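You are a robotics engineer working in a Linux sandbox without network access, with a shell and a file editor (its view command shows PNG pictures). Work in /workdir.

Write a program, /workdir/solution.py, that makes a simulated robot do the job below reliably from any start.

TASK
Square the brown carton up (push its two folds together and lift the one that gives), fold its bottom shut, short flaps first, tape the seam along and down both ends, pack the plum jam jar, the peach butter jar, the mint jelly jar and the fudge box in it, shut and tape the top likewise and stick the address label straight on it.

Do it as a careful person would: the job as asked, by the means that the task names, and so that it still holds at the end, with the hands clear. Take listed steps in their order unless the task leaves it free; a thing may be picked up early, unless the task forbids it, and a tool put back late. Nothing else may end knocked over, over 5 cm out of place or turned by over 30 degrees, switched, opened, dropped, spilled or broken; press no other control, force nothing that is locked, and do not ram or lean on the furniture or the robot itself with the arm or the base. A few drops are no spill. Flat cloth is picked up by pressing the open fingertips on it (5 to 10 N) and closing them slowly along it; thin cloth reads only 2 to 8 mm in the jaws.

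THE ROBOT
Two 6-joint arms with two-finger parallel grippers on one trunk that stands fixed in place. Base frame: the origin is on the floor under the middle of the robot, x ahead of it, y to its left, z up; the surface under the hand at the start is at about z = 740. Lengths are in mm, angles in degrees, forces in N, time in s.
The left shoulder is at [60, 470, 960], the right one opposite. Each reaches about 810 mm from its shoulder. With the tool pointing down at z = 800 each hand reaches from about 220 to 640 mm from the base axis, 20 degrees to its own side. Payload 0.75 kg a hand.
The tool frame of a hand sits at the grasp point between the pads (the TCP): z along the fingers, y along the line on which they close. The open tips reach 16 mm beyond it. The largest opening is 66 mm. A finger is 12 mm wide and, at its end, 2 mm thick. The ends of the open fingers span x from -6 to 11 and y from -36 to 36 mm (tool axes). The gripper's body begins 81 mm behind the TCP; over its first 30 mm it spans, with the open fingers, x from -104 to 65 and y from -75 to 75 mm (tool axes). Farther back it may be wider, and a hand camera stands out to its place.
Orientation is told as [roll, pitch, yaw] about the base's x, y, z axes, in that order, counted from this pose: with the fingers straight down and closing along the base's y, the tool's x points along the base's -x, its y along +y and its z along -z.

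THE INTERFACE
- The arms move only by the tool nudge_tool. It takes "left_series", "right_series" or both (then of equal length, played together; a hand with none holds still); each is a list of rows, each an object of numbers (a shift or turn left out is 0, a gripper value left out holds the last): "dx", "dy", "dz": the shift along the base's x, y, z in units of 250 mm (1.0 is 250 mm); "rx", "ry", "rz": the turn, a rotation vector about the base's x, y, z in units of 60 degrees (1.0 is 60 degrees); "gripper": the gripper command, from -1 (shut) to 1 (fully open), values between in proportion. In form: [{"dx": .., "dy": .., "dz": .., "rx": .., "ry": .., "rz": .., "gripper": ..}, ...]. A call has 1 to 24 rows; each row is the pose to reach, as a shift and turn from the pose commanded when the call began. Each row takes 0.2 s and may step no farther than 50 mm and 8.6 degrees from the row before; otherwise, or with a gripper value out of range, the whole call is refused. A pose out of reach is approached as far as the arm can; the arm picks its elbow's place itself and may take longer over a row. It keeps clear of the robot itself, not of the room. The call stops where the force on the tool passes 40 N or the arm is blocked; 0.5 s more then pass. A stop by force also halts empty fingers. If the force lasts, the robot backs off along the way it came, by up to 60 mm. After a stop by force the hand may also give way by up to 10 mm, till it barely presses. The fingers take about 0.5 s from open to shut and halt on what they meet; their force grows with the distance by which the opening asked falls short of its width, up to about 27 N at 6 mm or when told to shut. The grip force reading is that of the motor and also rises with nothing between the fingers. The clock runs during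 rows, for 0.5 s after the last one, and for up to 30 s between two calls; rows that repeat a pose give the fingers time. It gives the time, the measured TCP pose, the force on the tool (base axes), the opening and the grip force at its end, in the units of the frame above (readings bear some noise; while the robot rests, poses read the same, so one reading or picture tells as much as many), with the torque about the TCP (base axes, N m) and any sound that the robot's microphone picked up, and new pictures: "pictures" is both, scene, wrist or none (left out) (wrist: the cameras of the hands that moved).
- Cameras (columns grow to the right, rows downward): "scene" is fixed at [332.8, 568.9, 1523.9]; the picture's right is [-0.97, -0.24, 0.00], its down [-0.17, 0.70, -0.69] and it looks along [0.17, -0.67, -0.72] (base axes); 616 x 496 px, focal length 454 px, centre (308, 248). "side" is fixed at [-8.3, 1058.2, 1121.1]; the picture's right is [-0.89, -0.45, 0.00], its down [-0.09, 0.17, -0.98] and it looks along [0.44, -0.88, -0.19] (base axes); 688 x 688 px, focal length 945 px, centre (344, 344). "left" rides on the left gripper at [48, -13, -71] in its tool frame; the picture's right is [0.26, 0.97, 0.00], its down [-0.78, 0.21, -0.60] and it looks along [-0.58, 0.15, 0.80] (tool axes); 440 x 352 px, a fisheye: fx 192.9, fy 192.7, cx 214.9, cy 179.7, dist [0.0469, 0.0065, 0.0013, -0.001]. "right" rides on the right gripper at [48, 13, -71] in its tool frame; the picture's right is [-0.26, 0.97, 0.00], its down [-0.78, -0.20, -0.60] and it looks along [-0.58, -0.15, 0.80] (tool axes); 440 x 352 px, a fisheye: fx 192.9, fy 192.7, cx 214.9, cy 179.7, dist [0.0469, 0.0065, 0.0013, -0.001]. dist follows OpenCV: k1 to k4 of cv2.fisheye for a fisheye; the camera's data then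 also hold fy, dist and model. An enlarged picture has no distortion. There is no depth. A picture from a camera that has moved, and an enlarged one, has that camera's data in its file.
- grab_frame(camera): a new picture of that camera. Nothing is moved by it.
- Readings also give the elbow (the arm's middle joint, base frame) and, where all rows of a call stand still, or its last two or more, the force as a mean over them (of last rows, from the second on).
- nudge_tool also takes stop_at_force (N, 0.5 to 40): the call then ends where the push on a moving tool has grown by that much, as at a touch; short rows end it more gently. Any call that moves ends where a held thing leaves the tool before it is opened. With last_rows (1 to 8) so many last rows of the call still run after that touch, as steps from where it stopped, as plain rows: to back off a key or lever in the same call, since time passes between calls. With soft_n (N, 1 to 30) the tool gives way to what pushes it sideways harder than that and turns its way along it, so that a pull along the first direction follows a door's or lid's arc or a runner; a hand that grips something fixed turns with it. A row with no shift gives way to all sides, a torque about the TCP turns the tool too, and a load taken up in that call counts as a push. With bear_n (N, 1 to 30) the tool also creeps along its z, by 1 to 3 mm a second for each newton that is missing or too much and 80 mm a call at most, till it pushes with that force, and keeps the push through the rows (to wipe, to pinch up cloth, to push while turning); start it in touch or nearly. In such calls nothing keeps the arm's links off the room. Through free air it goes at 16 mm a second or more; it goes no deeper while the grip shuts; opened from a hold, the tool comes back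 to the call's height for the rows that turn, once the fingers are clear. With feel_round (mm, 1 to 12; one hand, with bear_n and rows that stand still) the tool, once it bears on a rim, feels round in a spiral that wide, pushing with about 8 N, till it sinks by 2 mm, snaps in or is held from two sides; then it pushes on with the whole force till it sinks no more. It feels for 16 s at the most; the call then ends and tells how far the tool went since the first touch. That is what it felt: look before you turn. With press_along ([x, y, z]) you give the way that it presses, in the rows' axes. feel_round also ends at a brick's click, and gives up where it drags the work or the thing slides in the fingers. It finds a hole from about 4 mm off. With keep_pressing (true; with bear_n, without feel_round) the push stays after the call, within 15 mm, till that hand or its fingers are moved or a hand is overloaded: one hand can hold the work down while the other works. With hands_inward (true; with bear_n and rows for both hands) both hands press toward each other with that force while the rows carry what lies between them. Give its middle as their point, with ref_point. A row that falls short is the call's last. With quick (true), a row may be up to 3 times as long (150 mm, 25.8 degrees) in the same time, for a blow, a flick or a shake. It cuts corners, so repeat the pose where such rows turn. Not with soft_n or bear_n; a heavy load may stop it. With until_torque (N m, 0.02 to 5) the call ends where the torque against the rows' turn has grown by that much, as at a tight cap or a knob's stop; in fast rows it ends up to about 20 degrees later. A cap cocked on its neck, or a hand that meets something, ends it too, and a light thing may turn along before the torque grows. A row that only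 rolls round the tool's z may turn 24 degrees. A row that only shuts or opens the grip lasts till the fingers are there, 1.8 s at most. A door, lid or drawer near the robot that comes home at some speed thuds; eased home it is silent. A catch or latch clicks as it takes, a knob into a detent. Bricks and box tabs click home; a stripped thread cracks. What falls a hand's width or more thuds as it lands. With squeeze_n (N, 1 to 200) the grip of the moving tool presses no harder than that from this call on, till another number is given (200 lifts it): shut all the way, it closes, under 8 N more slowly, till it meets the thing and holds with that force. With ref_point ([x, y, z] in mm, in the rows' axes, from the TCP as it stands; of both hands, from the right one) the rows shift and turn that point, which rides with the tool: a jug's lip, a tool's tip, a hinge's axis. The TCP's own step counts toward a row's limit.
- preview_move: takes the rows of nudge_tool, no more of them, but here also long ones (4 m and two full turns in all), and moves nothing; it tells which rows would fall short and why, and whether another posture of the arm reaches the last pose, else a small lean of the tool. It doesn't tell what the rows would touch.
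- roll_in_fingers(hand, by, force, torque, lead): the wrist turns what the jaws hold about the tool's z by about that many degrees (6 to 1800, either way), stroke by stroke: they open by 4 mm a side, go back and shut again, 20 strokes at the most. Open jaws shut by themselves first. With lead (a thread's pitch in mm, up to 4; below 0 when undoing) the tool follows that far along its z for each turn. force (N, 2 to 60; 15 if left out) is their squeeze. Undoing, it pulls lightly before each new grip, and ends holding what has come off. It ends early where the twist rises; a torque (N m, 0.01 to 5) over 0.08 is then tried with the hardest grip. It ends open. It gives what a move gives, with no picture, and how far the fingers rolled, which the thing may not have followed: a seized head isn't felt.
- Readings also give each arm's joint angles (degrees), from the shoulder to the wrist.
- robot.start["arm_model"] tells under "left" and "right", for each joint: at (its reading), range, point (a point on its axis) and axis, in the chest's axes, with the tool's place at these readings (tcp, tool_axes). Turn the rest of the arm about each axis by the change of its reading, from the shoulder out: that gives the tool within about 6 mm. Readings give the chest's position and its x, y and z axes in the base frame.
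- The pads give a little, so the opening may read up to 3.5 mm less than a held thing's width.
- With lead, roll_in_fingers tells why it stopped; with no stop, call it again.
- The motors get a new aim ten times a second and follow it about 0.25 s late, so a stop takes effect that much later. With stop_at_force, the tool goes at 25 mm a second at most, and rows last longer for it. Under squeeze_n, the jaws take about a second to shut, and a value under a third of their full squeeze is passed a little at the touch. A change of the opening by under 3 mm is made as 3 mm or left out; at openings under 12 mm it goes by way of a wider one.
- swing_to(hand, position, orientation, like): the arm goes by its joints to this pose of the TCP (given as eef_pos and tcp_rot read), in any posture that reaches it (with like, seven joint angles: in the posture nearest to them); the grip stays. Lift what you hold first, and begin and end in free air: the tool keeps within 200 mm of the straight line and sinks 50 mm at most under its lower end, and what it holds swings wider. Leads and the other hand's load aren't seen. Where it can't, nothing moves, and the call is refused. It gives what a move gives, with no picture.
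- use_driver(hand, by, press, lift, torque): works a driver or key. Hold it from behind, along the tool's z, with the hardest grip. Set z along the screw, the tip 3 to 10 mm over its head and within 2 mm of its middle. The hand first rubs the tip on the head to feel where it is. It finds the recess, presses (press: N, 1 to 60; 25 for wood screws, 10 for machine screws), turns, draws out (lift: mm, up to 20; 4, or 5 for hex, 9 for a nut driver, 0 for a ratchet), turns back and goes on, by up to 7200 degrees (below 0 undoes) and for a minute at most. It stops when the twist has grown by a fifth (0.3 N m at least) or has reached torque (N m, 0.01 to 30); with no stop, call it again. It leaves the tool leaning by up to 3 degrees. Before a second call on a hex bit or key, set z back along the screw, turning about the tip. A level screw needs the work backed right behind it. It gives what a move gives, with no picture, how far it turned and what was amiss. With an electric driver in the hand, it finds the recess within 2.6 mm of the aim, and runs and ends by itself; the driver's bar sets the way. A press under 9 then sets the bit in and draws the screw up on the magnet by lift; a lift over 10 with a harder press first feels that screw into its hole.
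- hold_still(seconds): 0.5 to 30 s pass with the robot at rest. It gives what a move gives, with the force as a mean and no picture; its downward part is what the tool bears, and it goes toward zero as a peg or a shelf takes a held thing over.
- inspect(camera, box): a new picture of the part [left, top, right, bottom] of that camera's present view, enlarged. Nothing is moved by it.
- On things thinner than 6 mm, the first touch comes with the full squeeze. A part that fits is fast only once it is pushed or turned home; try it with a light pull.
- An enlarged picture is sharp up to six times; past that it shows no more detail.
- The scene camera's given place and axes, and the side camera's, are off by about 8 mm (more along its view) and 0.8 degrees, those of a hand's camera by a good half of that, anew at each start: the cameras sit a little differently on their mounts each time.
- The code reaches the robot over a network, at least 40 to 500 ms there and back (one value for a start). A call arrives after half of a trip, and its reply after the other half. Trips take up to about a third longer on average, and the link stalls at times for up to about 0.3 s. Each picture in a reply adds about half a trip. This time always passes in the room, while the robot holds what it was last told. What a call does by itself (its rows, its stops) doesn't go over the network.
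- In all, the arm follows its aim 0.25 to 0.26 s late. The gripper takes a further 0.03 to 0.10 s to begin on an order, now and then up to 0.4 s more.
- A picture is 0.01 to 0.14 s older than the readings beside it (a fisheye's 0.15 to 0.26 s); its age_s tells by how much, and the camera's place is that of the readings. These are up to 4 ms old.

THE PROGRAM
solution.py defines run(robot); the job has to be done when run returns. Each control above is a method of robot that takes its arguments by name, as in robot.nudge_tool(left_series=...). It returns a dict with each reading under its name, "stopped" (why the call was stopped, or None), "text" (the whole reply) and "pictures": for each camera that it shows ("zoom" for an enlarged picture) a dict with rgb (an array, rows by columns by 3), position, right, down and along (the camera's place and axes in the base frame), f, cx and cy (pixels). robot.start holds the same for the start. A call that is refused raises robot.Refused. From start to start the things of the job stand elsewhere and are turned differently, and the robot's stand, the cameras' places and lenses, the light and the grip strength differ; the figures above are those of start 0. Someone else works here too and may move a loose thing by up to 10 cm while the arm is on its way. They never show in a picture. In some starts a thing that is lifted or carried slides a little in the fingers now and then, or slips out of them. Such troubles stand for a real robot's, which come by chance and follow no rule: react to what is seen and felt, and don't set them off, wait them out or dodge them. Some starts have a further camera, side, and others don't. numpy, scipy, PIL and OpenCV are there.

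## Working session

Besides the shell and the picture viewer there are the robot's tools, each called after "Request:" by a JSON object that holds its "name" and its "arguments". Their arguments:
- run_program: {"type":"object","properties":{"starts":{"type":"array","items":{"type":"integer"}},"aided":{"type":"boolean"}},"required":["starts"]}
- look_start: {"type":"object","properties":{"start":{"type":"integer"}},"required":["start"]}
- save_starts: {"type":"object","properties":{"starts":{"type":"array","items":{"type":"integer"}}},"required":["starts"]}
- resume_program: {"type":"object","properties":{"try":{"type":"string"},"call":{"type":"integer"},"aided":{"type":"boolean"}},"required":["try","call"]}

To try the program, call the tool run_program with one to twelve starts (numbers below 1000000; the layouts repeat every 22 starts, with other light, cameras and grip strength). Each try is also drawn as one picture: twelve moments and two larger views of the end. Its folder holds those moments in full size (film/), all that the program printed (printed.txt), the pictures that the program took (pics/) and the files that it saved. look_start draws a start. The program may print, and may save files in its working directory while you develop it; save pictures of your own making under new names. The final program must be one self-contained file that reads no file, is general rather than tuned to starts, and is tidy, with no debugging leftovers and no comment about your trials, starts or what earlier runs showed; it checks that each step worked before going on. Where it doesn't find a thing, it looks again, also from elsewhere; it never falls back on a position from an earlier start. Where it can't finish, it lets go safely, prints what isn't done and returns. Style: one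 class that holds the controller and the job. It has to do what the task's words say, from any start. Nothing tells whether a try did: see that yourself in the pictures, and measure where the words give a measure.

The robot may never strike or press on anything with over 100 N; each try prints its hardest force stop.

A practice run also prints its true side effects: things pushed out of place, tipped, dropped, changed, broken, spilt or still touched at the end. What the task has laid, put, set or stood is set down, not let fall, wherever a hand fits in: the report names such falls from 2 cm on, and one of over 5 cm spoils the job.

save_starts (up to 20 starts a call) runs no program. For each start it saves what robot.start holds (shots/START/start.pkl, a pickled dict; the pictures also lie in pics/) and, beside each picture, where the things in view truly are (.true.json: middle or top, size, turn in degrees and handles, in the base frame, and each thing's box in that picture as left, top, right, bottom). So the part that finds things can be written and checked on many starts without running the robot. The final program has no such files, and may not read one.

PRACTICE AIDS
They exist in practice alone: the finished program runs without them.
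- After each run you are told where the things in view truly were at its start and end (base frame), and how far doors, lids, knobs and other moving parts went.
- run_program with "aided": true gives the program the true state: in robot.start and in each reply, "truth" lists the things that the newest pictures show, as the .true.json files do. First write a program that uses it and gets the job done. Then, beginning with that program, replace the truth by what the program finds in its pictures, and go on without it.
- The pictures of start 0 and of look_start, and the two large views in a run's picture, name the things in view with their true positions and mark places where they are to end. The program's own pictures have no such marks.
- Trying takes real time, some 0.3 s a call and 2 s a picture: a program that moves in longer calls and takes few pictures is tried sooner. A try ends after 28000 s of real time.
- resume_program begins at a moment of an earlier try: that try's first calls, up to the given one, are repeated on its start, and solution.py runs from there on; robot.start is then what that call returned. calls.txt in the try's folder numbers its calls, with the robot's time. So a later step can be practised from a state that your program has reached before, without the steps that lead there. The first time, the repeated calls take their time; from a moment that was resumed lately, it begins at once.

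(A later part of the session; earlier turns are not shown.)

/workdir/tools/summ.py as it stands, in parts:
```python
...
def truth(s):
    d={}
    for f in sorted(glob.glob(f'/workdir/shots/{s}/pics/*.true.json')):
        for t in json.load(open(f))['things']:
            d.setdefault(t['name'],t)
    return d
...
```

Request:
{"name": "run_program", "arguments": {"starts": [0], "aided": true}}

```text
start 0: the program ran to its end; ended at 3 s after 10 calls; force stops 0; side effects: none; picture: runs/003_start0/film.png
truly, at the start (base frame, mm): brown carton middle [447.0, 60.0, 742.0], turned -79.0 degrees; plum jam jar middle [674.0, 227.0, 773.0], turned -86.0 degrees; brown carton inside top [406.0, 53.0, 816.0], turned -79.0 degrees; peach butter jar middle [618.0, 63.0, 773.0], turned -141.0 degrees; mint jelly jar middle [595.0, -428.0, 773.0], turned 21.0 degrees; fudge box middle [455.0, -438.0, 760.0], turned -142.0 degrees; address label middle [457.0, 285.0, 815.0], turned -54.0 degrees; brown carton left bottom flap middle [362.0, 72.0, 748.0], turned to 0.0 degrees (shut 90.0, open 0.0); brown carton front bottom flap middle [363.0, 44.0, 742.0], turned to 0.0 degrees (shut 90.0, open 0.0); brown carton back bottom flap middle [391.0, -98.0, 751.0], turned to 0.0 degrees (shut 90.0, open 0.0); brown carton left wall middle [442.0, 88.0, 748.0], turned to 2.0 degrees (shut 90.0, open 0.0); red tape gun middle [439.0, -263.0, 769.0], turned 6.0 degrees; brown carton back wall middle [474.0, -82.0, 751.0], turned to 178.0 degrees (shut 90.0, open 0.0); brown carton left top flap middle [522.0, 103.0, 748.0], turned to 0.0 degrees (shut 90.0, open 0.0); label feeder middle [479.0, 301.0, 777.0], turned -54.0 degrees; brown carton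 front top flap middle [531.0, 76.0, 742.0], turned to 0.0 degrees (shut 90.0, open 0.0)
truly, at the end (base frame, mm): brown carton middle [447.0, 60.0, 742.0], turned -79.0 degrees; plum jam jar middle [674.0, 227.0, 773.0], turned -86.0 degrees; brown carton inside top [406.0, 53.0, 816.0], turned -79.0 degrees; peach butter jar middle [618.0, 63.0, 773.0], turned -141.0 degrees; mint jelly jar middle [595.0, -428.0, 773.0], turned 21.0 degrees; fudge box middle [455.0, -438.0, 760.0], turned -142.0 degrees; address label middle [457.0, 285.0, 815.0], turned -54.0 degrees; brown carton left bottom flap middle [362.0, 72.0, 748.0], turned to 0.0 degrees (shut 90.0, open 0.0); brown carton front bottom flap middle [363.0, 44.0, 742.0], turned to 0.0 degrees (shut 90.0, open 0.0); brown carton back bottom flap middle [391.0, -98.0, 751.0], turned to 0.0 degrees (shut 90.0, open 0.0); brown carton left wall middle [442.0, 88.0, 748.0], turned to 2.0 degrees (shut 90.0, open 0.0); red tape gun middle [439.0, -263.0, 769.0], turned 6.0 degrees; brown carton back wall middle [474.0, -82.0, 751.0], turned to 178.0 degrees (shut 90.0, open 0.0); brown carton left top flap middle [522.0, 103.0, 748.0], turned to 0.0 degrees (shut 90.0, open 0.0); label feeder middle [479.0, 301.0, 777.0], turned -54.0 degrees; brown carton front top flap middle [531.0, 76.0, 742.0], turned to 0.0 degrees (shut 90.0, open 0.0)
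truly, parts that move: brown carton left bottom flap turns from 90 (shut) to 0 (open) degrees: 0 at the start, 0 to 0 on the way, 0 at the end; brown carton front bottom flap turns from 90 (shut) to 0 (open) degrees: 0 at the start, 0 to 0 on the way, 0 at the end; brown carton back bottom flap turns from 90 (shut) to 0 (open) degrees: 0 at the start, 0 to 0 on the way, 0 at the end; brown carton left wall turns from 90 (shut) to 0 (open) degrees: 2 at the start, 2 to 2 on the way, 2 at the end; brown carton back wall turns from 90 (shut) to 0 (open) degrees: 178 at the start, 178 to 178 on the way, 178 at the end; brown carton left top flap turns from 90 (shut) to 0 (open) degrees: 0 at the start, 0 to 0 on the way, 0 at the end; brown carton front top flap turns from 90 (shut) to 0 (open) degrees: 0 at the start, 0 to 0 on the way, 0 at the end
[52.0, 52.0, 66.0], "yaw": -141.0, "tilt": 0, "foot_top_z": [740.0, 806.0]}, {"name": "mint jelly jar", "centre": [595.0, -428.0, 773.0], "size": [52.0, 52.0, 66.0], "yaw": 21.0, "tilt": 0, "foot_top_z": [740.0, 806.0]}, {"name": "fudge box", "centre": [455.0, -438.0, 760.0], "size": [80.0, 45.0, 40.0], "yaw": -142.0, "tilt": 0, "foot_top_z": [740.0, 780.0]}, {"name": "address label", "centre": [457.0, 285.0, 815.0], "size": [76.0, 114.0, 0.0], "yaw": -54.0, "tilt": 0, "foot_top_z": [814.0, 816.0]}, {"name": "brown carton left bottom flap", "centre": [362.0, 72.0, 748.0], "handles": [[338.0, 44.0, 749.0]], "moves": "turns", "axis": [0.19, -0.98, 0.03], "pivot": [398.0, 79.0, 748.0], "now": 0.0, "shut_open": [90.0, 0.0]}, {"name": "brown carton front bottom flap", "centre": [363.0, 44.0, 742.0], "handles": [[329.0, 71.0, 742.0]], "moves": "turns", "axis": [-0.19, 0.98, 0.0], "pivot": [400.0, 51.0, 742.0], "now": 0.0, "shut_open":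 [90.0, 0.0]}, {"name": "brown carton back bottom flap", "centre": [391.0, -98.0, 751.0], "handles": [[369.0, -135.0, 751.0]], "moves": "turns", "axis": [0.19, -0.98, 0.0], "pivot": [427.0, -91.0, 751.0], "now": 0.0, "shut_open": [90.0, 0.0]}, {"name": "brown carton left wall", "centre": [442.0, 88.0, 748.0], "moves": "turns", "axis": [-0.98, -0.19, 0.0], "pivot": [455.0, 16.0, 749.0], "now": 2.0, "shut_open": [90.0, 0.0]}, {"name": "red tape gun", "centre": [439.0, -263.0, 769.0], "size": [307.0, 125.0, 58.0], "yaw": 6.0, "tilt": 0, "foot_top_z": [740.0, 798.0], "handles": [[347.0, -290.0, 769.0]]}, {"name": "brown carton back wall", "centre": [474.0, -82.0, 751.0], "moves": "turns", "axis": [-0.98, -0.19, 0.0], "pivot": [493.0, -180.0, 749.0], "now": 178.0, "shut_open": [90.0, 0.0]}, {"name": "brown carton left top flap", "centre": [522.0, 103.0, 748.0], "handles": [[550.0, 108.0, 748.0]], "moves": "turns", "axis": [-0.19, 0.98, -0.03], "pivot": [485.0, 96.0, 748.0], "now": 0.0, "shut_open": [90.0, 0.0]}, {"name": "label feeder", "centre": [479.0, 301.0, 777.0], "size": [120.0, 118.0, 75.0], "yaw": -54.0, "tilt": 0, "foot_top_z": [740.0, 815.0]}, {"name": "brown carton front top flap", "centre": [531.0, 76.0, 742.0], "handles": [[559.0, 82.0, 742.0]], "moves": "turns", "axis": [0.19, -0.98, 0.0], "pivot": [494.0, 69.0, 742.0], "now": 0.0, "shut_open": [90.0, 0.0]}]
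dict_keys(['stopped', 'text', '4.30 times; it has an f, cx and cy of its own', 'truth', 'pictures'])
4.30 times; it has an f, cx and cy of its own
['Refused', 'start']
```

```bash
cd /workdir; ls -R runs/003_start0 | head -60; cat runs/003_start0/calls.txt; cat > tools/mont.py <<'E'
import sys
from PIL import Image, ImageDraw
def mont(files,out,cols=3,w=600):
    ims=[Image.open(f).convert('RGB') for f in files]
    ims=[m.resize((w,int(m.size[1]*w/m.size[0])),Image.LANCZOS) for m in ims]
    h=max(m.size[1] for m in ims); rows=(len(ims)+cols-1)//cols
    o=Image.new('RGB',(w*cols,h*rows))
    for i,m in enumerate(ims):
        ImageDraw.Draw(m).text((3,3),files[i].split('/')[-1],fill=(255,0,0))
        o.paste(m,((i%cols)*w,(i//cols)*h))
    o.save(out,quality=88)
if __name__=='__main__':
    mont(sys.argv[4:],sys.argv[1],int(sys.argv[2]),int(sys.argv[3]))
E
python3 tools/mont.py view/a.jpg 2 700 $(ls runs/003_start0/pics/*zoom*.png | head -4); python3 tools/mont.py view/b.jpg 3 560 $(ls runs/003_start0/pics/*zoom*.png | tail -6)
```

```text
runs/003_start0:
calls.txt
film
film.png
pics
printed.txt
solution.py

runs/003_start0/film:
00_0s.png
01_0s.png
02_0s.png
03_0s.png
04_0s.png
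05_0s.png
06_3s.png
07_3s.png
08_3s.png
09_3s.png
10_3s.png
11_3s.png

runs/003_start0/pics:
000_left.json
000_left.png
000_right.json
000_right.png
000_scene.json
000_scene.png
000_side.json
000_side.png
001_zoom.json
001_zoom.png
002_zoom.json
002_zoom.png
003_zoom.json
003_zoom.png
004_zoom.json
004_zoom.png
005_zoom.json
005_zoom.png
006_zoom.json
006_zoom.png
007_zoom.json
007_zoom.png
008_zoom.json
008_zoom.png
009_zoom.json
009_zoom.png
010_zoom.json
010_zoom.png
1 0.2 s inspect
2 0.5 s inspect
3 0.9 s inspect
4 1.3 s inspect
5 1.6 s inspect
6 1.9 s inspect
7 2.2 s inspect
8 2.6 s inspect
9 2.9 s inspect
10 3.2 s inspect
```

View /workdir/view/a.jpg

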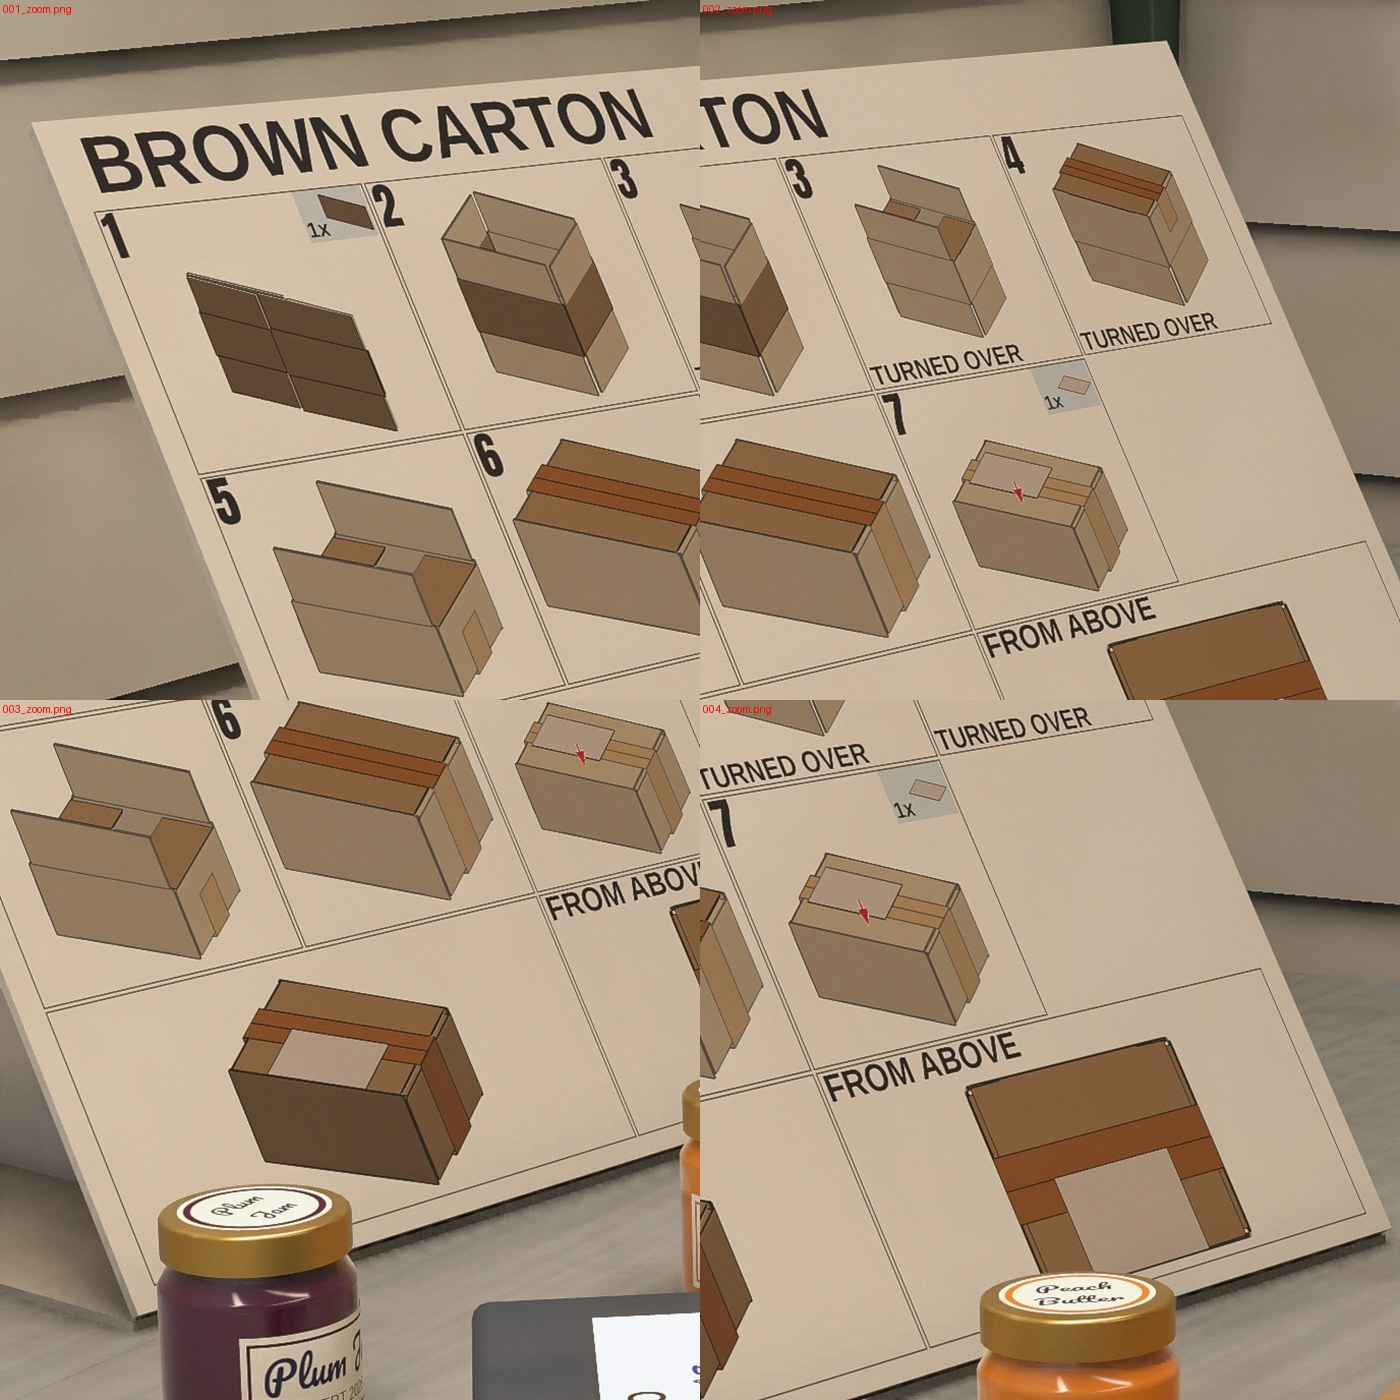

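View /workdir/view/b.jpg

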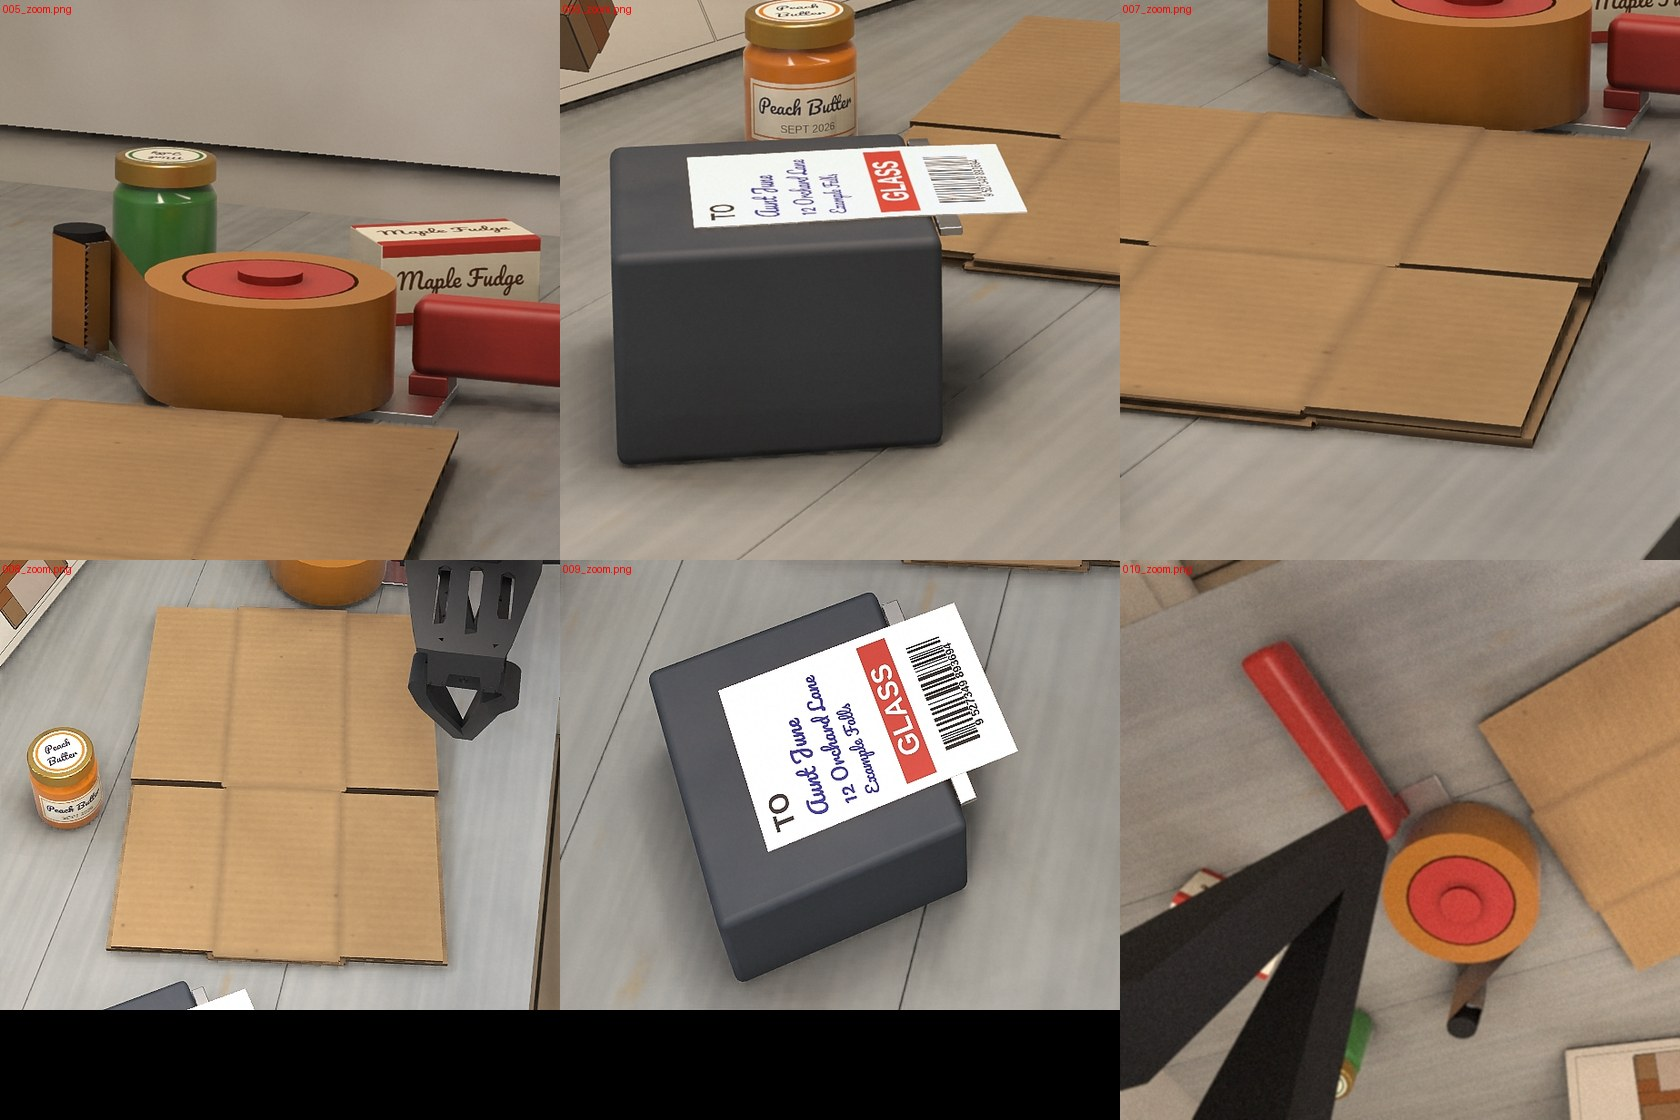

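```bash
cd /workdir
mkdir -p exp; cat > lib.py <<'E'
import math, json
import numpy as np
from scipy.spatial.transform import Rotation as Rot
np.set_printoptions(precision=1, suppress=True, linewidth=160)
R0 = np.diag([-1., 1., -1.])
SH = {'left': np.array([60., 470., 960.]), 'right': np.array([60., -470., 960.])}
def V(*a): return np.array(a, float)
def unit(v): v = np.asarray(v, float); return v/np.linalg.norm(v)
def rot(ax, deg): return Rot.from_rotvec(unit(ax)*math.radians(deg)).as_matrix()
def Rx(d): return rot([1,0,0], d)
def Ry(d): return rot([0,1,0], d)
def Rz(d): return rot([0,0,1], d)
def rpy2R(r): return Rot.from_euler('xyz', r, degrees=True).as_matrix() @ R0
def R2rpy(R): return Rot.from_matrix(R @ R0).as_euler('xyz', degrees=True)
def rv(R): return np.degrees(Rot.from_matrix(R).as_rotvec())
def frame(z, y=None, x=None):
    z = unit(z)
    if y is not None:
        y = np.asarray(y, float); y = unit(y - z*(y@z)); return np.c_[np.cross(y, z), y, z]
    x = np.asarray(x, float); x = unit(x - z*(x@z)); return np.c_[x, np.cross(z, x), z]
LIM = np.array([[-175,175],[-104,70],[2,178],[-175,175],[-105,126],[-175,175]], float)
def fk(side, q):
    s = -1 if side == 'left' else 1
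    A = Rz(s*q[0]); e1 = math.radians(78.79-q[1]); e2 = 90-q[1]-q[2]
    el = SH[side] + A @ V(math.cos(e1), 0, math.sin(e1))*305.9
    F = A @ Ry(-e2); w = el + F[:, 0]*300
    T = F @ Rx(s*q[3]) @ Ry(q[4]) @ Rx(s*q[5])
    R = np.c_[-T[:, 2], T[:, 1], T[:, 0]]
    return w + R[:, 2]*199.7, R, el, w
def ik(side, p, R):
    s = -1 if side == 'left' else 1
    w = p - R[:, 2]*199.7 - SH[side]
    az = math.degrees(math.atan2(w[1], w[0])); r = math.hypot(w[0], w[1]); d = math.hypot(r, w[2])
    if d > 605.5: return []
    a = math.degrees(math.acos((305.9**2+d*d-300**2)/(2*305.9*d))); b = math.degrees(math.acos((300**2+d*d-305.9**2)/(2*300*d)))
    e = math.degrees(math.atan2(w[2], r)); q1 = 78.79-(e+a); q2 = 90-q1-(e-b)
    F = Rz(az) @ Ry(-(e-b)); M = F.T @ np.c_[R[:, 2], R[:, 1], -R[:, 0]]
    q4 = math.degrees(math.acos(np.clip(M[0,0],-1,1)))
    q3 = math.degrees(math.atan2(M[1,0], -M[2,0])); q5 = math.degrees(math.atan2(M[0,1], M[0,2]))
    wr = lambda a: (a+180) % 360-180
    return [V(s*az,q1,q2,s*q3,q4,s*q5), V(s*az,q1,q2,s*wr(q3+180),-q4,s*wr(q5+180))]
def margin(q): return min((q-LIM[:,0]).min(), (LIM[:,1]-q).min())
class Bot:
    def __init__(self, robot, cmd=None):
        self.r = robot; self.last = robot.start; self.truth = {}; self.n = 0
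        if 'left_eef_pos' not in self.last: self.last = robot.hold_still(seconds=0.5)
        self.cmd = {s: self.pose(s) for s in SH}
        if cmd:
            for s in cmd: self.cmd[s] = (V(*cmd[s][:3]), rpy2R(cmd[s][3:]))
    def pose(self, s): return V(*self.last[s+'_eef_pos']), rpy2R(self.last[s+'_tcp_rot'])
    def q(self, s): return np.delete(V(*self.last[s+'_joint angles']), 2)
    def force(self, s): return V(*self.last[s+'_contact_force'])
    def show(self, tag='', sides=('left','right')):
        for s in sides:
            p, R = self.pose(s); cp, cR = self.cmd[s]
            print(tag, s[0], 'p', p, 'e', p-cp, 'er', rv(R@cR.T), 'F', self.force(s), 'o', self.last[s+'_opening'], self.last[s+'_gripper_force'])
    def path(self, left=None, right=None, v=200., w=40., hold=0, **kw):
        """left/right: lists of (p, R, opening) waypoints; None entries hold."""
        paths = {s: x for s, x in (('left', left), ('right', right)) if x is not None}
        cur = {s: self.cmd[s] for s in paths}; rows = {s: [] for s in paths}
        for k in range(len(next(iter(paths.values())))):
            n = 1; tg = {}
            for s in paths:
                p, R, g = (list(paths[s][k])+[None, None])[:3]
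                p = cur[s][0] if p is None else np.asarray(p, float); R = cur[s][1] if R is None else R
                tg[s] = p, R, g
                n = max(n, math.ceil(np.linalg.norm(p-cur[s][0])/(v*.2)-1e-6), math.ceil(np.linalg.norm(rv(R@cur[s][1].T))/(w*.2)-1e-6))
            for s in paths:
                p, R, g = tg[s]; d = np.radians(rv(R@cur[s][1].T))
                for i in range(1, n+1):
                    rows[s].append((cur[s][0]+(p-cur[s][0])*i/n, Rot.from_rotvec(d*i/n).as_matrix()@cur[s][1], g))
                cur[s] = p, R
        for s in paths: rows[s] += [rows[s][-1]]*hold
        N = len(rows[s])
        for a in range(0, N, 24):
            args = {}
            for s in paths:
                p0, Rc = self.cmd[s]; ser = []
                for p, R, g in rows[s][a:a+24]:
                    d = (p-p0)/250; r = rv(R@Rc.T)/60
                    row = dict(dx=d[0], dy=d[1], dz=d[2], rx=r[0], ry=r[1], rz=r[2])
                    if g is not None: row['gripper'] = np.clip(g/33-1, -1, 1)
                    ser.append({k: float(x) for k, x in row.items()})
                args[s+'_series'] = ser
            self.last = self.r.nudge_tool(**args, **kw)
            extra = [l for l in self.last['text'].split('\n') if not l.startswith(('left_', 'right_', 'time', 'chest'))]
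            if extra: print('  !', extra)
            if self.last['stopped']:
                for s in paths: self.cmd[s] = self.pose(s)
                return False
            for s in paths: self.cmd[s] = rows[s][min(a+23, N-1)][:2]
        return True
    def go(self, s, p=None, R=None, g=None, **kw): return self.path(**{s: [(p, R, g)]}, **kw)
    def by(self, s, d, **kw): return self.go(s, self.cmd[s][0]+np.asarray(d, float), **kw)
    def grip(self, s, g, **kw): return self.go(s, g=g, hold=2, **kw)
    def swing(self, s, p, R, q=None):
        if q is None: q = max(ik(s, np.asarray(p, float), R)[:1], key=margin)
        self.last = self.r.swing_to(hand=s, position=[float(x) for x in p], orientation=[float(x) for x in R2rpy(R)], like=[float(x) for x in np.insert(q, 2, 0)])
        if self.last['stopped']: print('  ! swing', self.last['stopped'])
        self.cmd[s] = (np.asarray(p, float), R)
    def zoom(self, cam, p, half):
        c = self.cams[cam]; d = np.asarray(p, float)-c['position']; z = d@c['along']
        u = c['cx']+c['f']*(d@c['right'])/z; v = c['cy']+c['f']*(d@c['down'])/z; h = c['f']*half/z
        H, W = 2*c['cy'], 2*c['cx']; hw = h*W/H
        r = self.r.inspect(camera=cam, box=[int(max(0,u-hw)), int(max(0,v-h)), int(min(W,u+hw)), int(min(H,v+h))])
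        self.note(r); return r
    def snap(self, cam):
        r = self.r.grab_frame(camera=cam); self.note(r); return r
    def note(self, r):
        t = r.get('truth') or []
        if isinstance(t, dict): t = t['things']
        self.fresh = {x['name']: x for x in t}; self.truth.update(self.fresh)
    def carton(self, tag=''):
        t = self.fresh; c = t.get('brown carton')
        print(tag, 'C', c and (c['centre'], c['yaw'], c['tilt']), ' '.join('%s=%g' % (''.join(w[0] for w in n.split()[2:]), x['now']) for n, x in sorted(t.items()) if 'now' in x))
    def state(self):
        print('CMD', {s: [round(float(x),1) for x in np.r_[self.cmd[s][0], R2rpy(self.cmd[s][1])]] for s in SH})
E
cat > mk <<'E'
#!/bin/bash
# usage: ./mk exp/file.py start
cat lib.py > solution.py
python3 - "$2" >> solution.py <<'P'
import json,sys
s=sys.argv[1]
print('Bot.cams={k:{a:(np.array(b) if isinstance(b,list) else b) for a,b in v.items()} for k,v in',{c:json.load(open(f'/workdir/shots/{s}/pics/000_{c}.json')) for c in('scene','side')},'.items()}')
P
cat $1 >> solution.py
python3 -c "import ast;ast.parse(open('/workdir/solution.py').read())"
E
chmod +x mk
python3 - <<'E'
from lib import *
import pickle
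for s in (0,2,4,9):
    d=pickle.load(open(f'shots/{s}/start.pkl','rb'))
    for a in SH:
        q=np.delete(V(*d[a+'_joint angles']),2); p,R,el,w=fk(a,q)
        print(q,p-d[a+'_eef_pos'],rv(R@rpy2R(d[a+'_tcp_rot']).T),ik(a,p,R)[0],d[a+'_eef_pos'],d['chest position'])
for s in range(22):
    d=pickle.load(open(f'shots/{s}/start.pkl','rb'))
    print(s,d['pictures']['side']['position'],d['pictures']['side']['f'],d['pictures']['scene']['f'],d['left_eef_pos'],d['right_eef_pos'],d['chest position'])
E
python3 tools/mont.py view/a.jpg 4 450 shots/{1,2,3,5,7,14,18,20}/pics/000_side.png
```

```text
[52.2 18.6 71.9  0.1 90.2 52. ] [-0.2 -0.1  0.5] [-0.1  0.  -0.1] [52.2 18.6 71.9  0.1 90.2 52. ] [335.5, 114.6, 1022.6] [0.0, 0.1, 959.9]
[51.7 15.4 74.2 -0.1 91.1 51.6] [-0.3  0.3  0.1] [-0.   0.1  0.1] [51.7 15.4 74.2 -0.1 91.1 51.6] [329.9, -129.5, 1035.8] [0.0, 0.1, 959.9]
[41.   9.2 84.8  0.1 86.6 41. ] [-0.   0.2  0.6] [-0.1  0.   0. ] [41.   9.2 84.8  0.1 86.6 41. ] [364.6, 204.6, 1025.5] [0.2, -0.0, 960.0]
[-35.7 -16.4 110.    0.   88.  -35.6] [-0.4 -0.  -0.2] [0.  0.1 0. ] [-35.7 -16.4 110.   -0.   88.  -35.6] [276.5, -625.3, 1046.4] [0.2, -0.0, 960.0]
[-41.    2.7  94.6  -0.1  84.9 -40.9] [-0.1  0.3  0.3] [ 0.  0. -0.] [-41.    2.7  94.6  -0.1  84.9 -40.9] [334.2, 708.4, 1019.0] [-0.1, 0.1, 960.0]
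[50.9 11.6 82.8  0.1 86.1 50.7] [-0.3 -0.1 -0.1] [-0.   0.1  0.1] [50.9 11.6 82.8  0.1 86.1 50.7] [322.4, -146.9, 1019.4] [-0.1, 0.1, 960.0]
[41.6 11.4 83.3  0.  86.  41.4] [-0.2 -0.4  0.4] [-0.   0.  -0.1] [41.6 11.4 83.3 -0.  86.  41.4] [369.9, 195.4, 1017.7] [0.1, -0.0, 960.0]
[ 61.   21.9  55.2   0.  103.7  60.9] [-0.3 -0.   0.3] [ 0.   0.1 -0. ] [ 61.   21.9  55.2   0.  103.7  60.9] [281.7, -70.5, 1083.2] [0.1, -0.0, 960.0]
0 [  -8.3 1058.2 1121.1] 945.1 454.5 [335.5, 114.6, 1022.6] [329.9, -129.5, 1035.8] [0.0, 0.1, 959.9]
1 [-111.6 1450.9 1208.6] 945.1 506.2 [335.7, 113.3, 990.3] [310.9, -170.5, 1086.8] [-0.0, 0.2, 960.0]
2 [ 108.2  841.3 1293.7] 630.9 555.9 [364.6, 204.6, 1025.5] [276.5, -625.3, 1046.4] [0.2, -0.0, 960.0]
3 [ 318.9  948.6 1204.7] 718.0 681.4 [344.7, 236.7, 1010.3] [284.4, -58.2, 1068.0] [-0.0, 0.1, 960.1]
4 [ 120.1 1115.4 1081. ] 802.1 390.3 [334.2, 708.4, 1019.0] [322.4, -146.9, 1019.4] [-0.1, 0.1, 960.0]
5 [-160.  1572.  1247.7] 945.1 662.6 [432.2, 364.1, 1032.0] [345.6, -75.6, 1003.1] [-0.0, 0.2, 960.1]
6 [  27.8  858.  1076.3] 803.2 681.4 [436.5, 342.6, 1027.3] [297.1, -593.1, 1055.0] [0.2, 0.1, 960.1]
7 [-114.8 1017.9 1435.6] 942.9 513.0 [328.2, 133.2, 987.6] [322.9, -143.9, 1063.8] [-0.1, 0.1, 959.8]
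8 [ 188.   798.3 1291.6] 661.6 593.0 [327.1, 135.5, 1030.0] [256.3, -648.2, 979.7] [0.1, 0.1, 960.0]
9 [  92.3  795.4 1301.2] 898.0 529.4 [369.9, 195.4, 1017.7] [281.7, -70.5, 1083.2] [0.1, -0.0, 960.0]
10 [ 521.6  907.1 1248.7] 653.7 681.4 [410.9, 285.3, 1011.2] [347.3, -67.3, 960.5] [-0.0, 0.1, 959.9]
11 [ 872.5  859.3 1195.8] 783.7 681.4 [367.0, 200.3, 990.6] [336.3, -110.7, 1034.2] [-0.1, 0.0, 960.2]
12 [ -89.5  973.  1381.9] 945.1 418.8 [342.1, 92.5, 1033.2] [449.5, -259.7, 988.3] [-0.1, 0.1, 960.1]
13 [ 177.5  847.8 1184.5] 781.2 550.0 [426.9, 353.2, 1047.2] [288.2, -32.4, 1056.6] [-0.0, -0.1, 960.0]
14 [-368.  2258.  1401.8] 945.1 681.4 [319.1, 723.6, 991.4] [270.2, -105.1, 1067.5] [0.1, -0.0, 960.2]
15 [ 122.9  763.6 1105.3] 791.2 681.4 [271.1, 104.1, 1067.6] [305.0, -180.4, 1068.3] [-0.0, -0.1, 959.9]
16 [-342.4  487.4 1187.6] 653.8 531.9 [260.7, 127.3, 1084.5] [348.9, -686.6, 954.8] [0.0, -0.1, 960.1]
17 [ -24.   739.3 1265.4] 611.7 481.0 [324.0, 142.1, 1030.4] [278.7, -79.1, 1075.4] [-0.0, 0.1, 959.9]
18 [-285.7 1307.1 1605.1] 945.1 428.4 [282.6, 65.5, 1059.8] [392.1, -244.1, 1056.9] [0.0, 0.1, 960.1]
19 [ 885.2  849.1 1234.2] 746.3 558.2 [331.5, 255.4, 1064.2] [333.8, -117.5, 1036.9] [-0.1, -0.1, 960.0]
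20 [ 274.6  757.1 1194.8] 684.9 681.4 [365.7, 203.1, 998.9] [281.0, -72.7, 1089.0] [-0.1, 0.0, 959.9]
21 [ 931.4  710.5 1220.3] 659.9 644.5 [358.3, 215.2, 1005.9] [335.1, -112.5, 1018.0] [-0.1, 0.0, 960.1]
```

View /workdir/view/a.jpg

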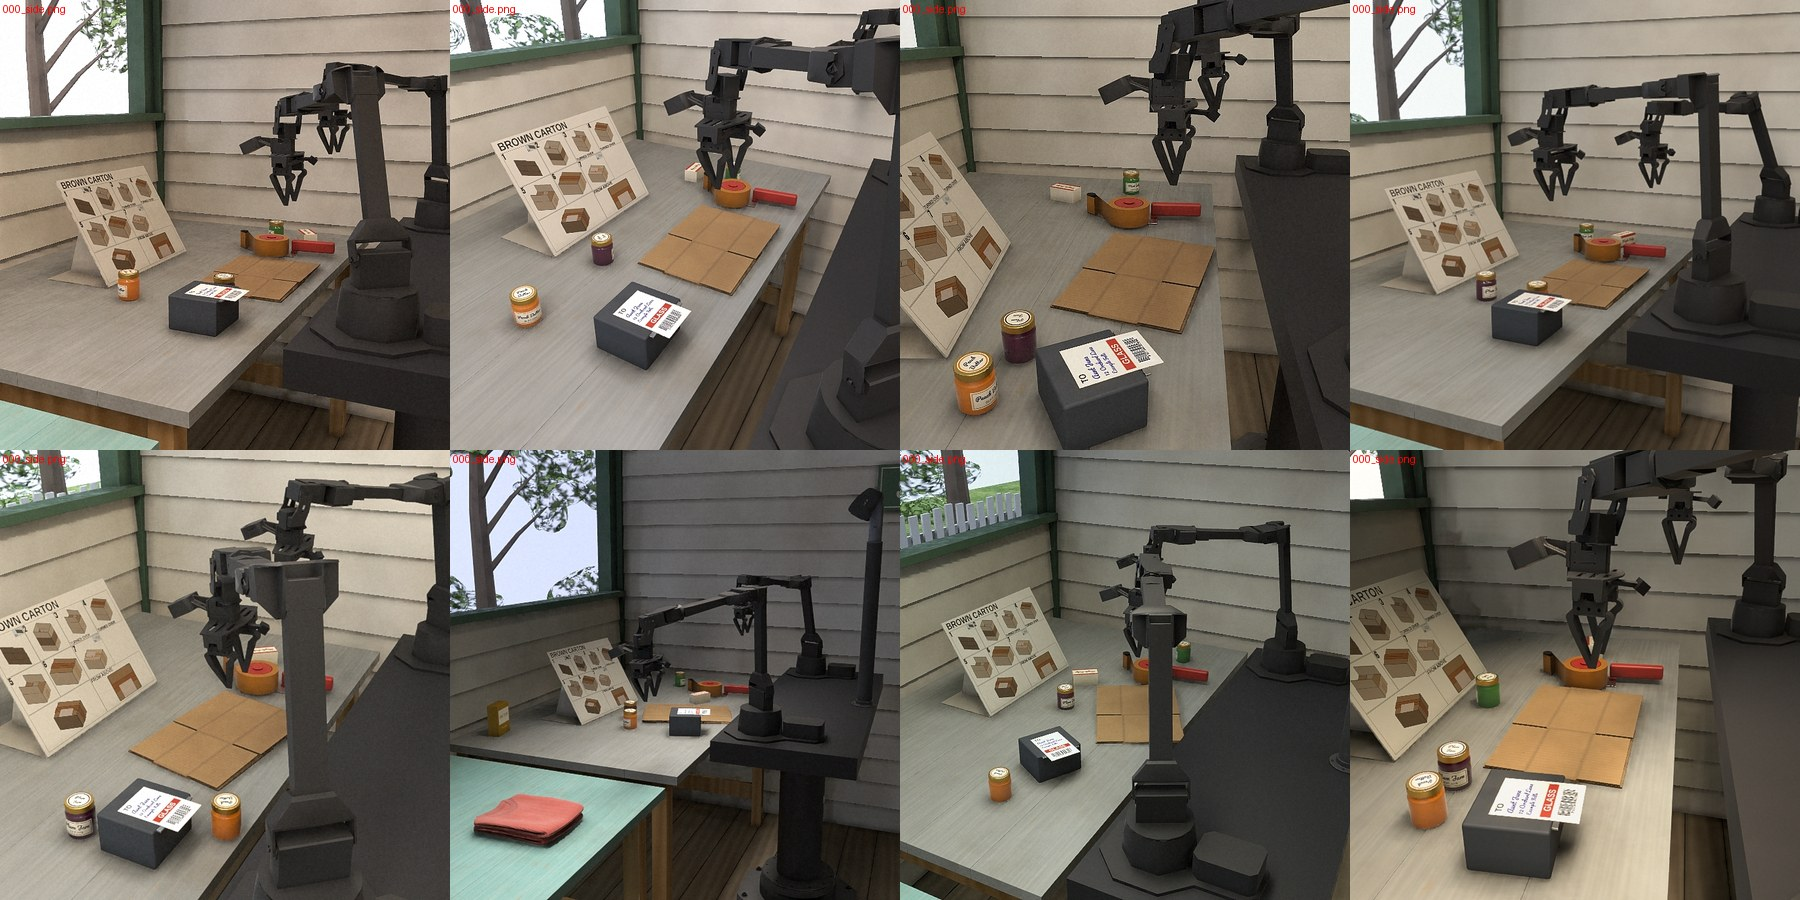

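```bash
cd /workdir; cat > exp/e1.py <<'E'
def run(robot):
    b=Bot(robot)
    P=V(330,300,950)
    c=b.cams['side']; d=unit(P+V(0,0,60)-c['position'])
    b.go('left',P,Rz(-68)@R0,66); b.show('a',['left']); print(b.last['text'])
    b.zoom('side',P+V(0,0,70),130)
    b.snap('left')
    b.go('left',P,Rz(22)@R0); b.show('b',['left'])
    b.zoom('side',P+V(0,0,70),130)
    b.go('left',P,Rz(-68)@R0,0); b.show('c',['left'])
    b.zoom('side',P+V(0,0,30),70)
    b.snap('left')
    robot.inspect(camera='left',box=[110,90,330,266])
    b.go('left',V(400,220,850),R0); b.show('d',['left'])
    for z in (800,780,770,765,760,755,750,745,740,735,730,740,750,760,770,780):
        b.go('left',V(400,220,z),R0,v=50); b.show(z,['left'])
        if z==750: b.zoom('side',V(400,220,760),50);b.zoom('scene',V(400,220,760),80)
    for d in [(10,0,0)]*3+[(-10,0,0)]*3+[(0,10,0)]*3+[(0,-10,0)]*3+[(2,0,0)]*4:
        b.by('left',d); b.show(d,['left'])
    b.go('left',V(400,220,730),R0,v=25,stop_at_force=5); b.show('stop',['left'])
    b.by('left',(0,0,30)); b.show('up',['left'])
    b.swing('right',V(400,-200,900),R0); b.show('sw',['right'])
    b.by('right',(0,0,0)); b.show('sw',['right'])
    print(robot.preview_move(right_series=[dict(dx=1.),dict(dx=2.)])['text'])
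E
./mk exp/e1.py 2
```

```text
(no output)
```

Request:
{"name": "run_program", "arguments": {"starts": [2], "aided": true}}

```text
start 2: the program ran to its end; ended at 46 s after 51 calls; force stops 0; side effects: none; picture: runs/004_start2/film.png
truly, at the start (base frame, mm): brown carton middle [465.0, 82.0, 742.0], turned -90.0 degrees; plum jam jar middle [665.0, 209.0, 773.0], turned -21.0 degrees; brown carton inside top [423.0, 82.0, 816.0], turned -90.0 degrees; peach butter jar middle [664.0, 446.0, 773.0], turned -117.0 degrees; mint jelly jar middle [583.0, -393.0, 773.0], turned -55.0 degrees; fudge box middle [712.0, -365.0, 760.0], turned 94.0 degrees; address label middle [415.0, 380.0, 815.0], turned -90.0 degrees; brown carton left bottom flap middle [384.0, 110.0, 748.0], turned to 0.0 degrees (shut 90.0, open 0.0); label feeder middle [441.0, 380.0, 777.0], turned -90.0 degrees; brown carton left wall middle [465.0, 110.0, 748.0], turned to 2.0 degrees (shut 90.0, open 0.0); brown carton front bottom flap middle [380.0, 82.0, 742.0], turned to 0.0 degrees (shut 90.0, open 0.0); brown carton left top flap middle [546.0, 110.0, 748.0], turned to 0.0 degrees (shut 90.0, open 0.0); brown carton front top flap middle [550.0, 82.0, 742.0], turned to 0.0 degrees (shut 90.0, open 0.0); brown carton back bottom flap middle [380.0, -62.0, 751.0], turned to 0.0 degrees (shut 90.0, open 0.0); brown carton back wall middle [465.0, -62.0, 751.0], turned to 178.0 degrees (shut 90.0, open 0.0); brown carton right bottom flap middle [384.0, -90.0, 744.0], turned to -0.0 degrees (shut 90.0, open 0.0)
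truly, at the end (base frame, mm): brown carton middle [465.0, 82.0, 742.0], turned -90.0 degrees; plum jam jar middle [665.0, 209.0, 773.0], turned -21.0 degrees; brown carton inside top [423.0, 82.0, 816.0], turned -90.0 degrees; peach butter jar middle [664.0, 446.0, 773.0], turned -117.0 degrees; mint jelly jar middle [583.0, -393.0, 773.0], turned -55.0 degrees; fudge box middle [712.0, -365.0, 760.0], turned 94.0 degrees; address label middle [415.0, 380.0, 815.0], turned -90.0 degrees; brown carton left bottom flap middle [384.0, 110.0, 748.0], turned to 0.0 degrees (shut 90.0, open 0.0); brown carton left wall middle [465.0, 110.0, 748.0], turned to 2.0 degrees (shut 90.0, open 0.0); brown carton front bottom flap middle [380.0, 82.0, 742.0], turned to 0.0 degrees (shut 90.0, open 0.0); label feeder middle [441.0, 380.0, 777.0], turned -90.0 degrees; red tape gun middle [489.0, -263.0, 769.0], turned 6.0 degrees; brown carton right bottom flap middle [384.0, -90.0, 744.0], turned to -0.0 degrees (shut 90.0, open 0.0); brown carton left top flap middle [546.0, 110.0, 748.0], turned to 0.0 degrees (shut 90.0, open 0.0); brown carton back bottom flap middle [380.0, -62.0, 751.0], turned to 0.0 degrees (shut 90.0, open 0.0); brown carton back wall middle [465.0, -62.0, 751.0], turned to 178.0 degrees (shut 90.0, open 0.0)
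truly, parts that move: brown carton left bottom flap turns from 90 (shut) to 0 (open) degrees: 0 at the start, 0 to 0 on the way, 0 at the end; brown carton left wall turns from 90 (shut) to 0 (open) degrees: 2 at the start, 2 to 2 on the way, 2 at the end; brown carton front bottom flap turns from 90 (shut) to 0 (open) degrees: 0 at the start, 0 to 0 on the way, 0 at the end; brown carton left top flap turns from 90 (shut) to 0 (open) degrees: 0 at the start, 0 to 0 on the way, 0 at the end; brown carton front top flap turns from 90 (shut) to 0 (open) degrees: 0 at the start, 0 to 0 on the way, 0 at the end; brown carton back bottom flap turns from 90 (shut) to 0 (open) degrees: 0 at the start, 0 to 0 on the way, 0 at the end; brown carton back wall turns from 90 (shut) to 0 (open) degrees: 178 at the start, 178 to 178 on the way, 178 at the end; brown carton right bottom flap turns from 90 (shut) to 0 (open) degrees: -0 at the start, -0 to -0 on the way, -0 at the end
"left joints allow a turn about the tool's z of: [210.0, -140.0]"]
(0, 10, 0) l p [397.7 230.1 792.3] e [-2.3  0.1 12.3] er [ 0.2  0.5 -0.1] F [ 4.7 -1.8 -2.6] o 0.0 0.0
  ! ["left joints allow a turn about the tool's z of: [210.0, -140.0]"]
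(0, 10, 0) l p [397.9 240.5 792.4] e [-2.1  0.5 12.4] er [ 0.1  0.4 -0.1] F [ 4.6 -2.3 -2.6] o 0.0 0.0
  ! ["left joints allow a turn about the tool's z of: [200.0, -140.0]"]
(0, 10, 0) l p [397.9 249.8 792.9] e [-2.1 -0.2 12.9] er [ 0.1  0.4 -0.1] F [ 4.7 -2.6 -2.6] o 0.0 0.0
  ! ["left joints allow a turn about the tool's z of: [210.0, -140.0]"]
(0, -10, 0) l p [396.9 243.9 794.7] e [-3.1  3.9 14.7] er [-0.1  0.2  0. ] F [-1.7  2.  -1.9] o 0.0 0.0
  ! ["left joints allow a turn about the tool's z of: [210.0, -140.0]"]
(0, -10, 0) l p [398.4 232.7 800.5] e [-1.6  2.7 20.5] er [-0.5 -0.4 -0. ] F [-3.4  2.5  0.8] o 0.0 0.0
  ! ["left joints allow a turn about the tool's z of: [210.0, -140.0]"]
(0, -10, 0) l p [399.3 222.2 804.9] e [-0.7  2.2 24.9] er [-0.8 -0.8 -0. ] F [-3.5  2.1  0.2] o 0.0 0.0
  ! ["left joints allow a turn about the tool's z of: [210.0, -140.0]"]
(2, 0, 0) l p [400.8 221.2 804.4] e [-1.2  1.2 24.4] er [-0.8 -0.9 -0. ] F [-4.5  2.3  0.2] o 0.0 0.1
  ! ["left joints allow a turn about the tool's z of: [210.0, -140.0]"]
(2, 0, 0) l p [402.6 220.  804.2] e [-1.4  0.  24.2] er [-0.9 -0.9 -0. ] F [-3.8  2.4  0.4] o 0.0 0.0
  ! ["left joints allow a turn about the tool's z of: [210.0, -140.0]"]
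(2, 0, 0) l p [404.6 219.9 804.3] e [-1.4 -0.1 24.3] er [-0.8 -0.9 -0. ] F [-3.9  3.7  0.7] o 0.0 0.0
  ! ["left joints allow a turn about the tool's z of: [210.0, -140.0]"]
(2, 0, 0) l p [406.3 219.8 804.5] e [-1.7 -0.2 24.5] er [-0.8 -0.9 -0. ] F [-3.6  2.9  0.8] o 0.0 0.1
  ! ["left joints allow a turn about the tool's z of: [210.0, -140.0]"]
stop l p [404.4 218.9 758.1] e [ 4.4 -1.1 28.1] er [-1.2 -1.3 -0. ] F [1.  0.  1.9] o 0.0 0.0
  ! ["left joints allow a turn about the tool's z of: [210.0, -140.0]"]
up l p [398.3 223.5 770.5] e [-1.7  3.5 10.5] er [ 0.   0.4 -0. ] F [ 2.2 -2.3 -2.6] o 0.0 0.1
sw r p [ 396.1 -204.3  894.6] e [-3.9 -4.3 -5.4] er [-0.8  0.9  0. ] F [-3.1 -2.9  0.6] o 66.1 0.1
  ! ["right joints allow a turn about the tool's z of: [130.0, -210.0]"]
sw r p [ 396.5 -203.3  894.7] e [-3.5 -3.3 -5.3] er [-0.7  0.8  0. ] F [-2.3 -2.2  0.1] o 66.1 0.1
right hand would fall short: row 1, 2 (row 1: the arm is stretched; short by 67.0 mm and 0.0 degrees; no clear posture reaches the last pose from here)
```

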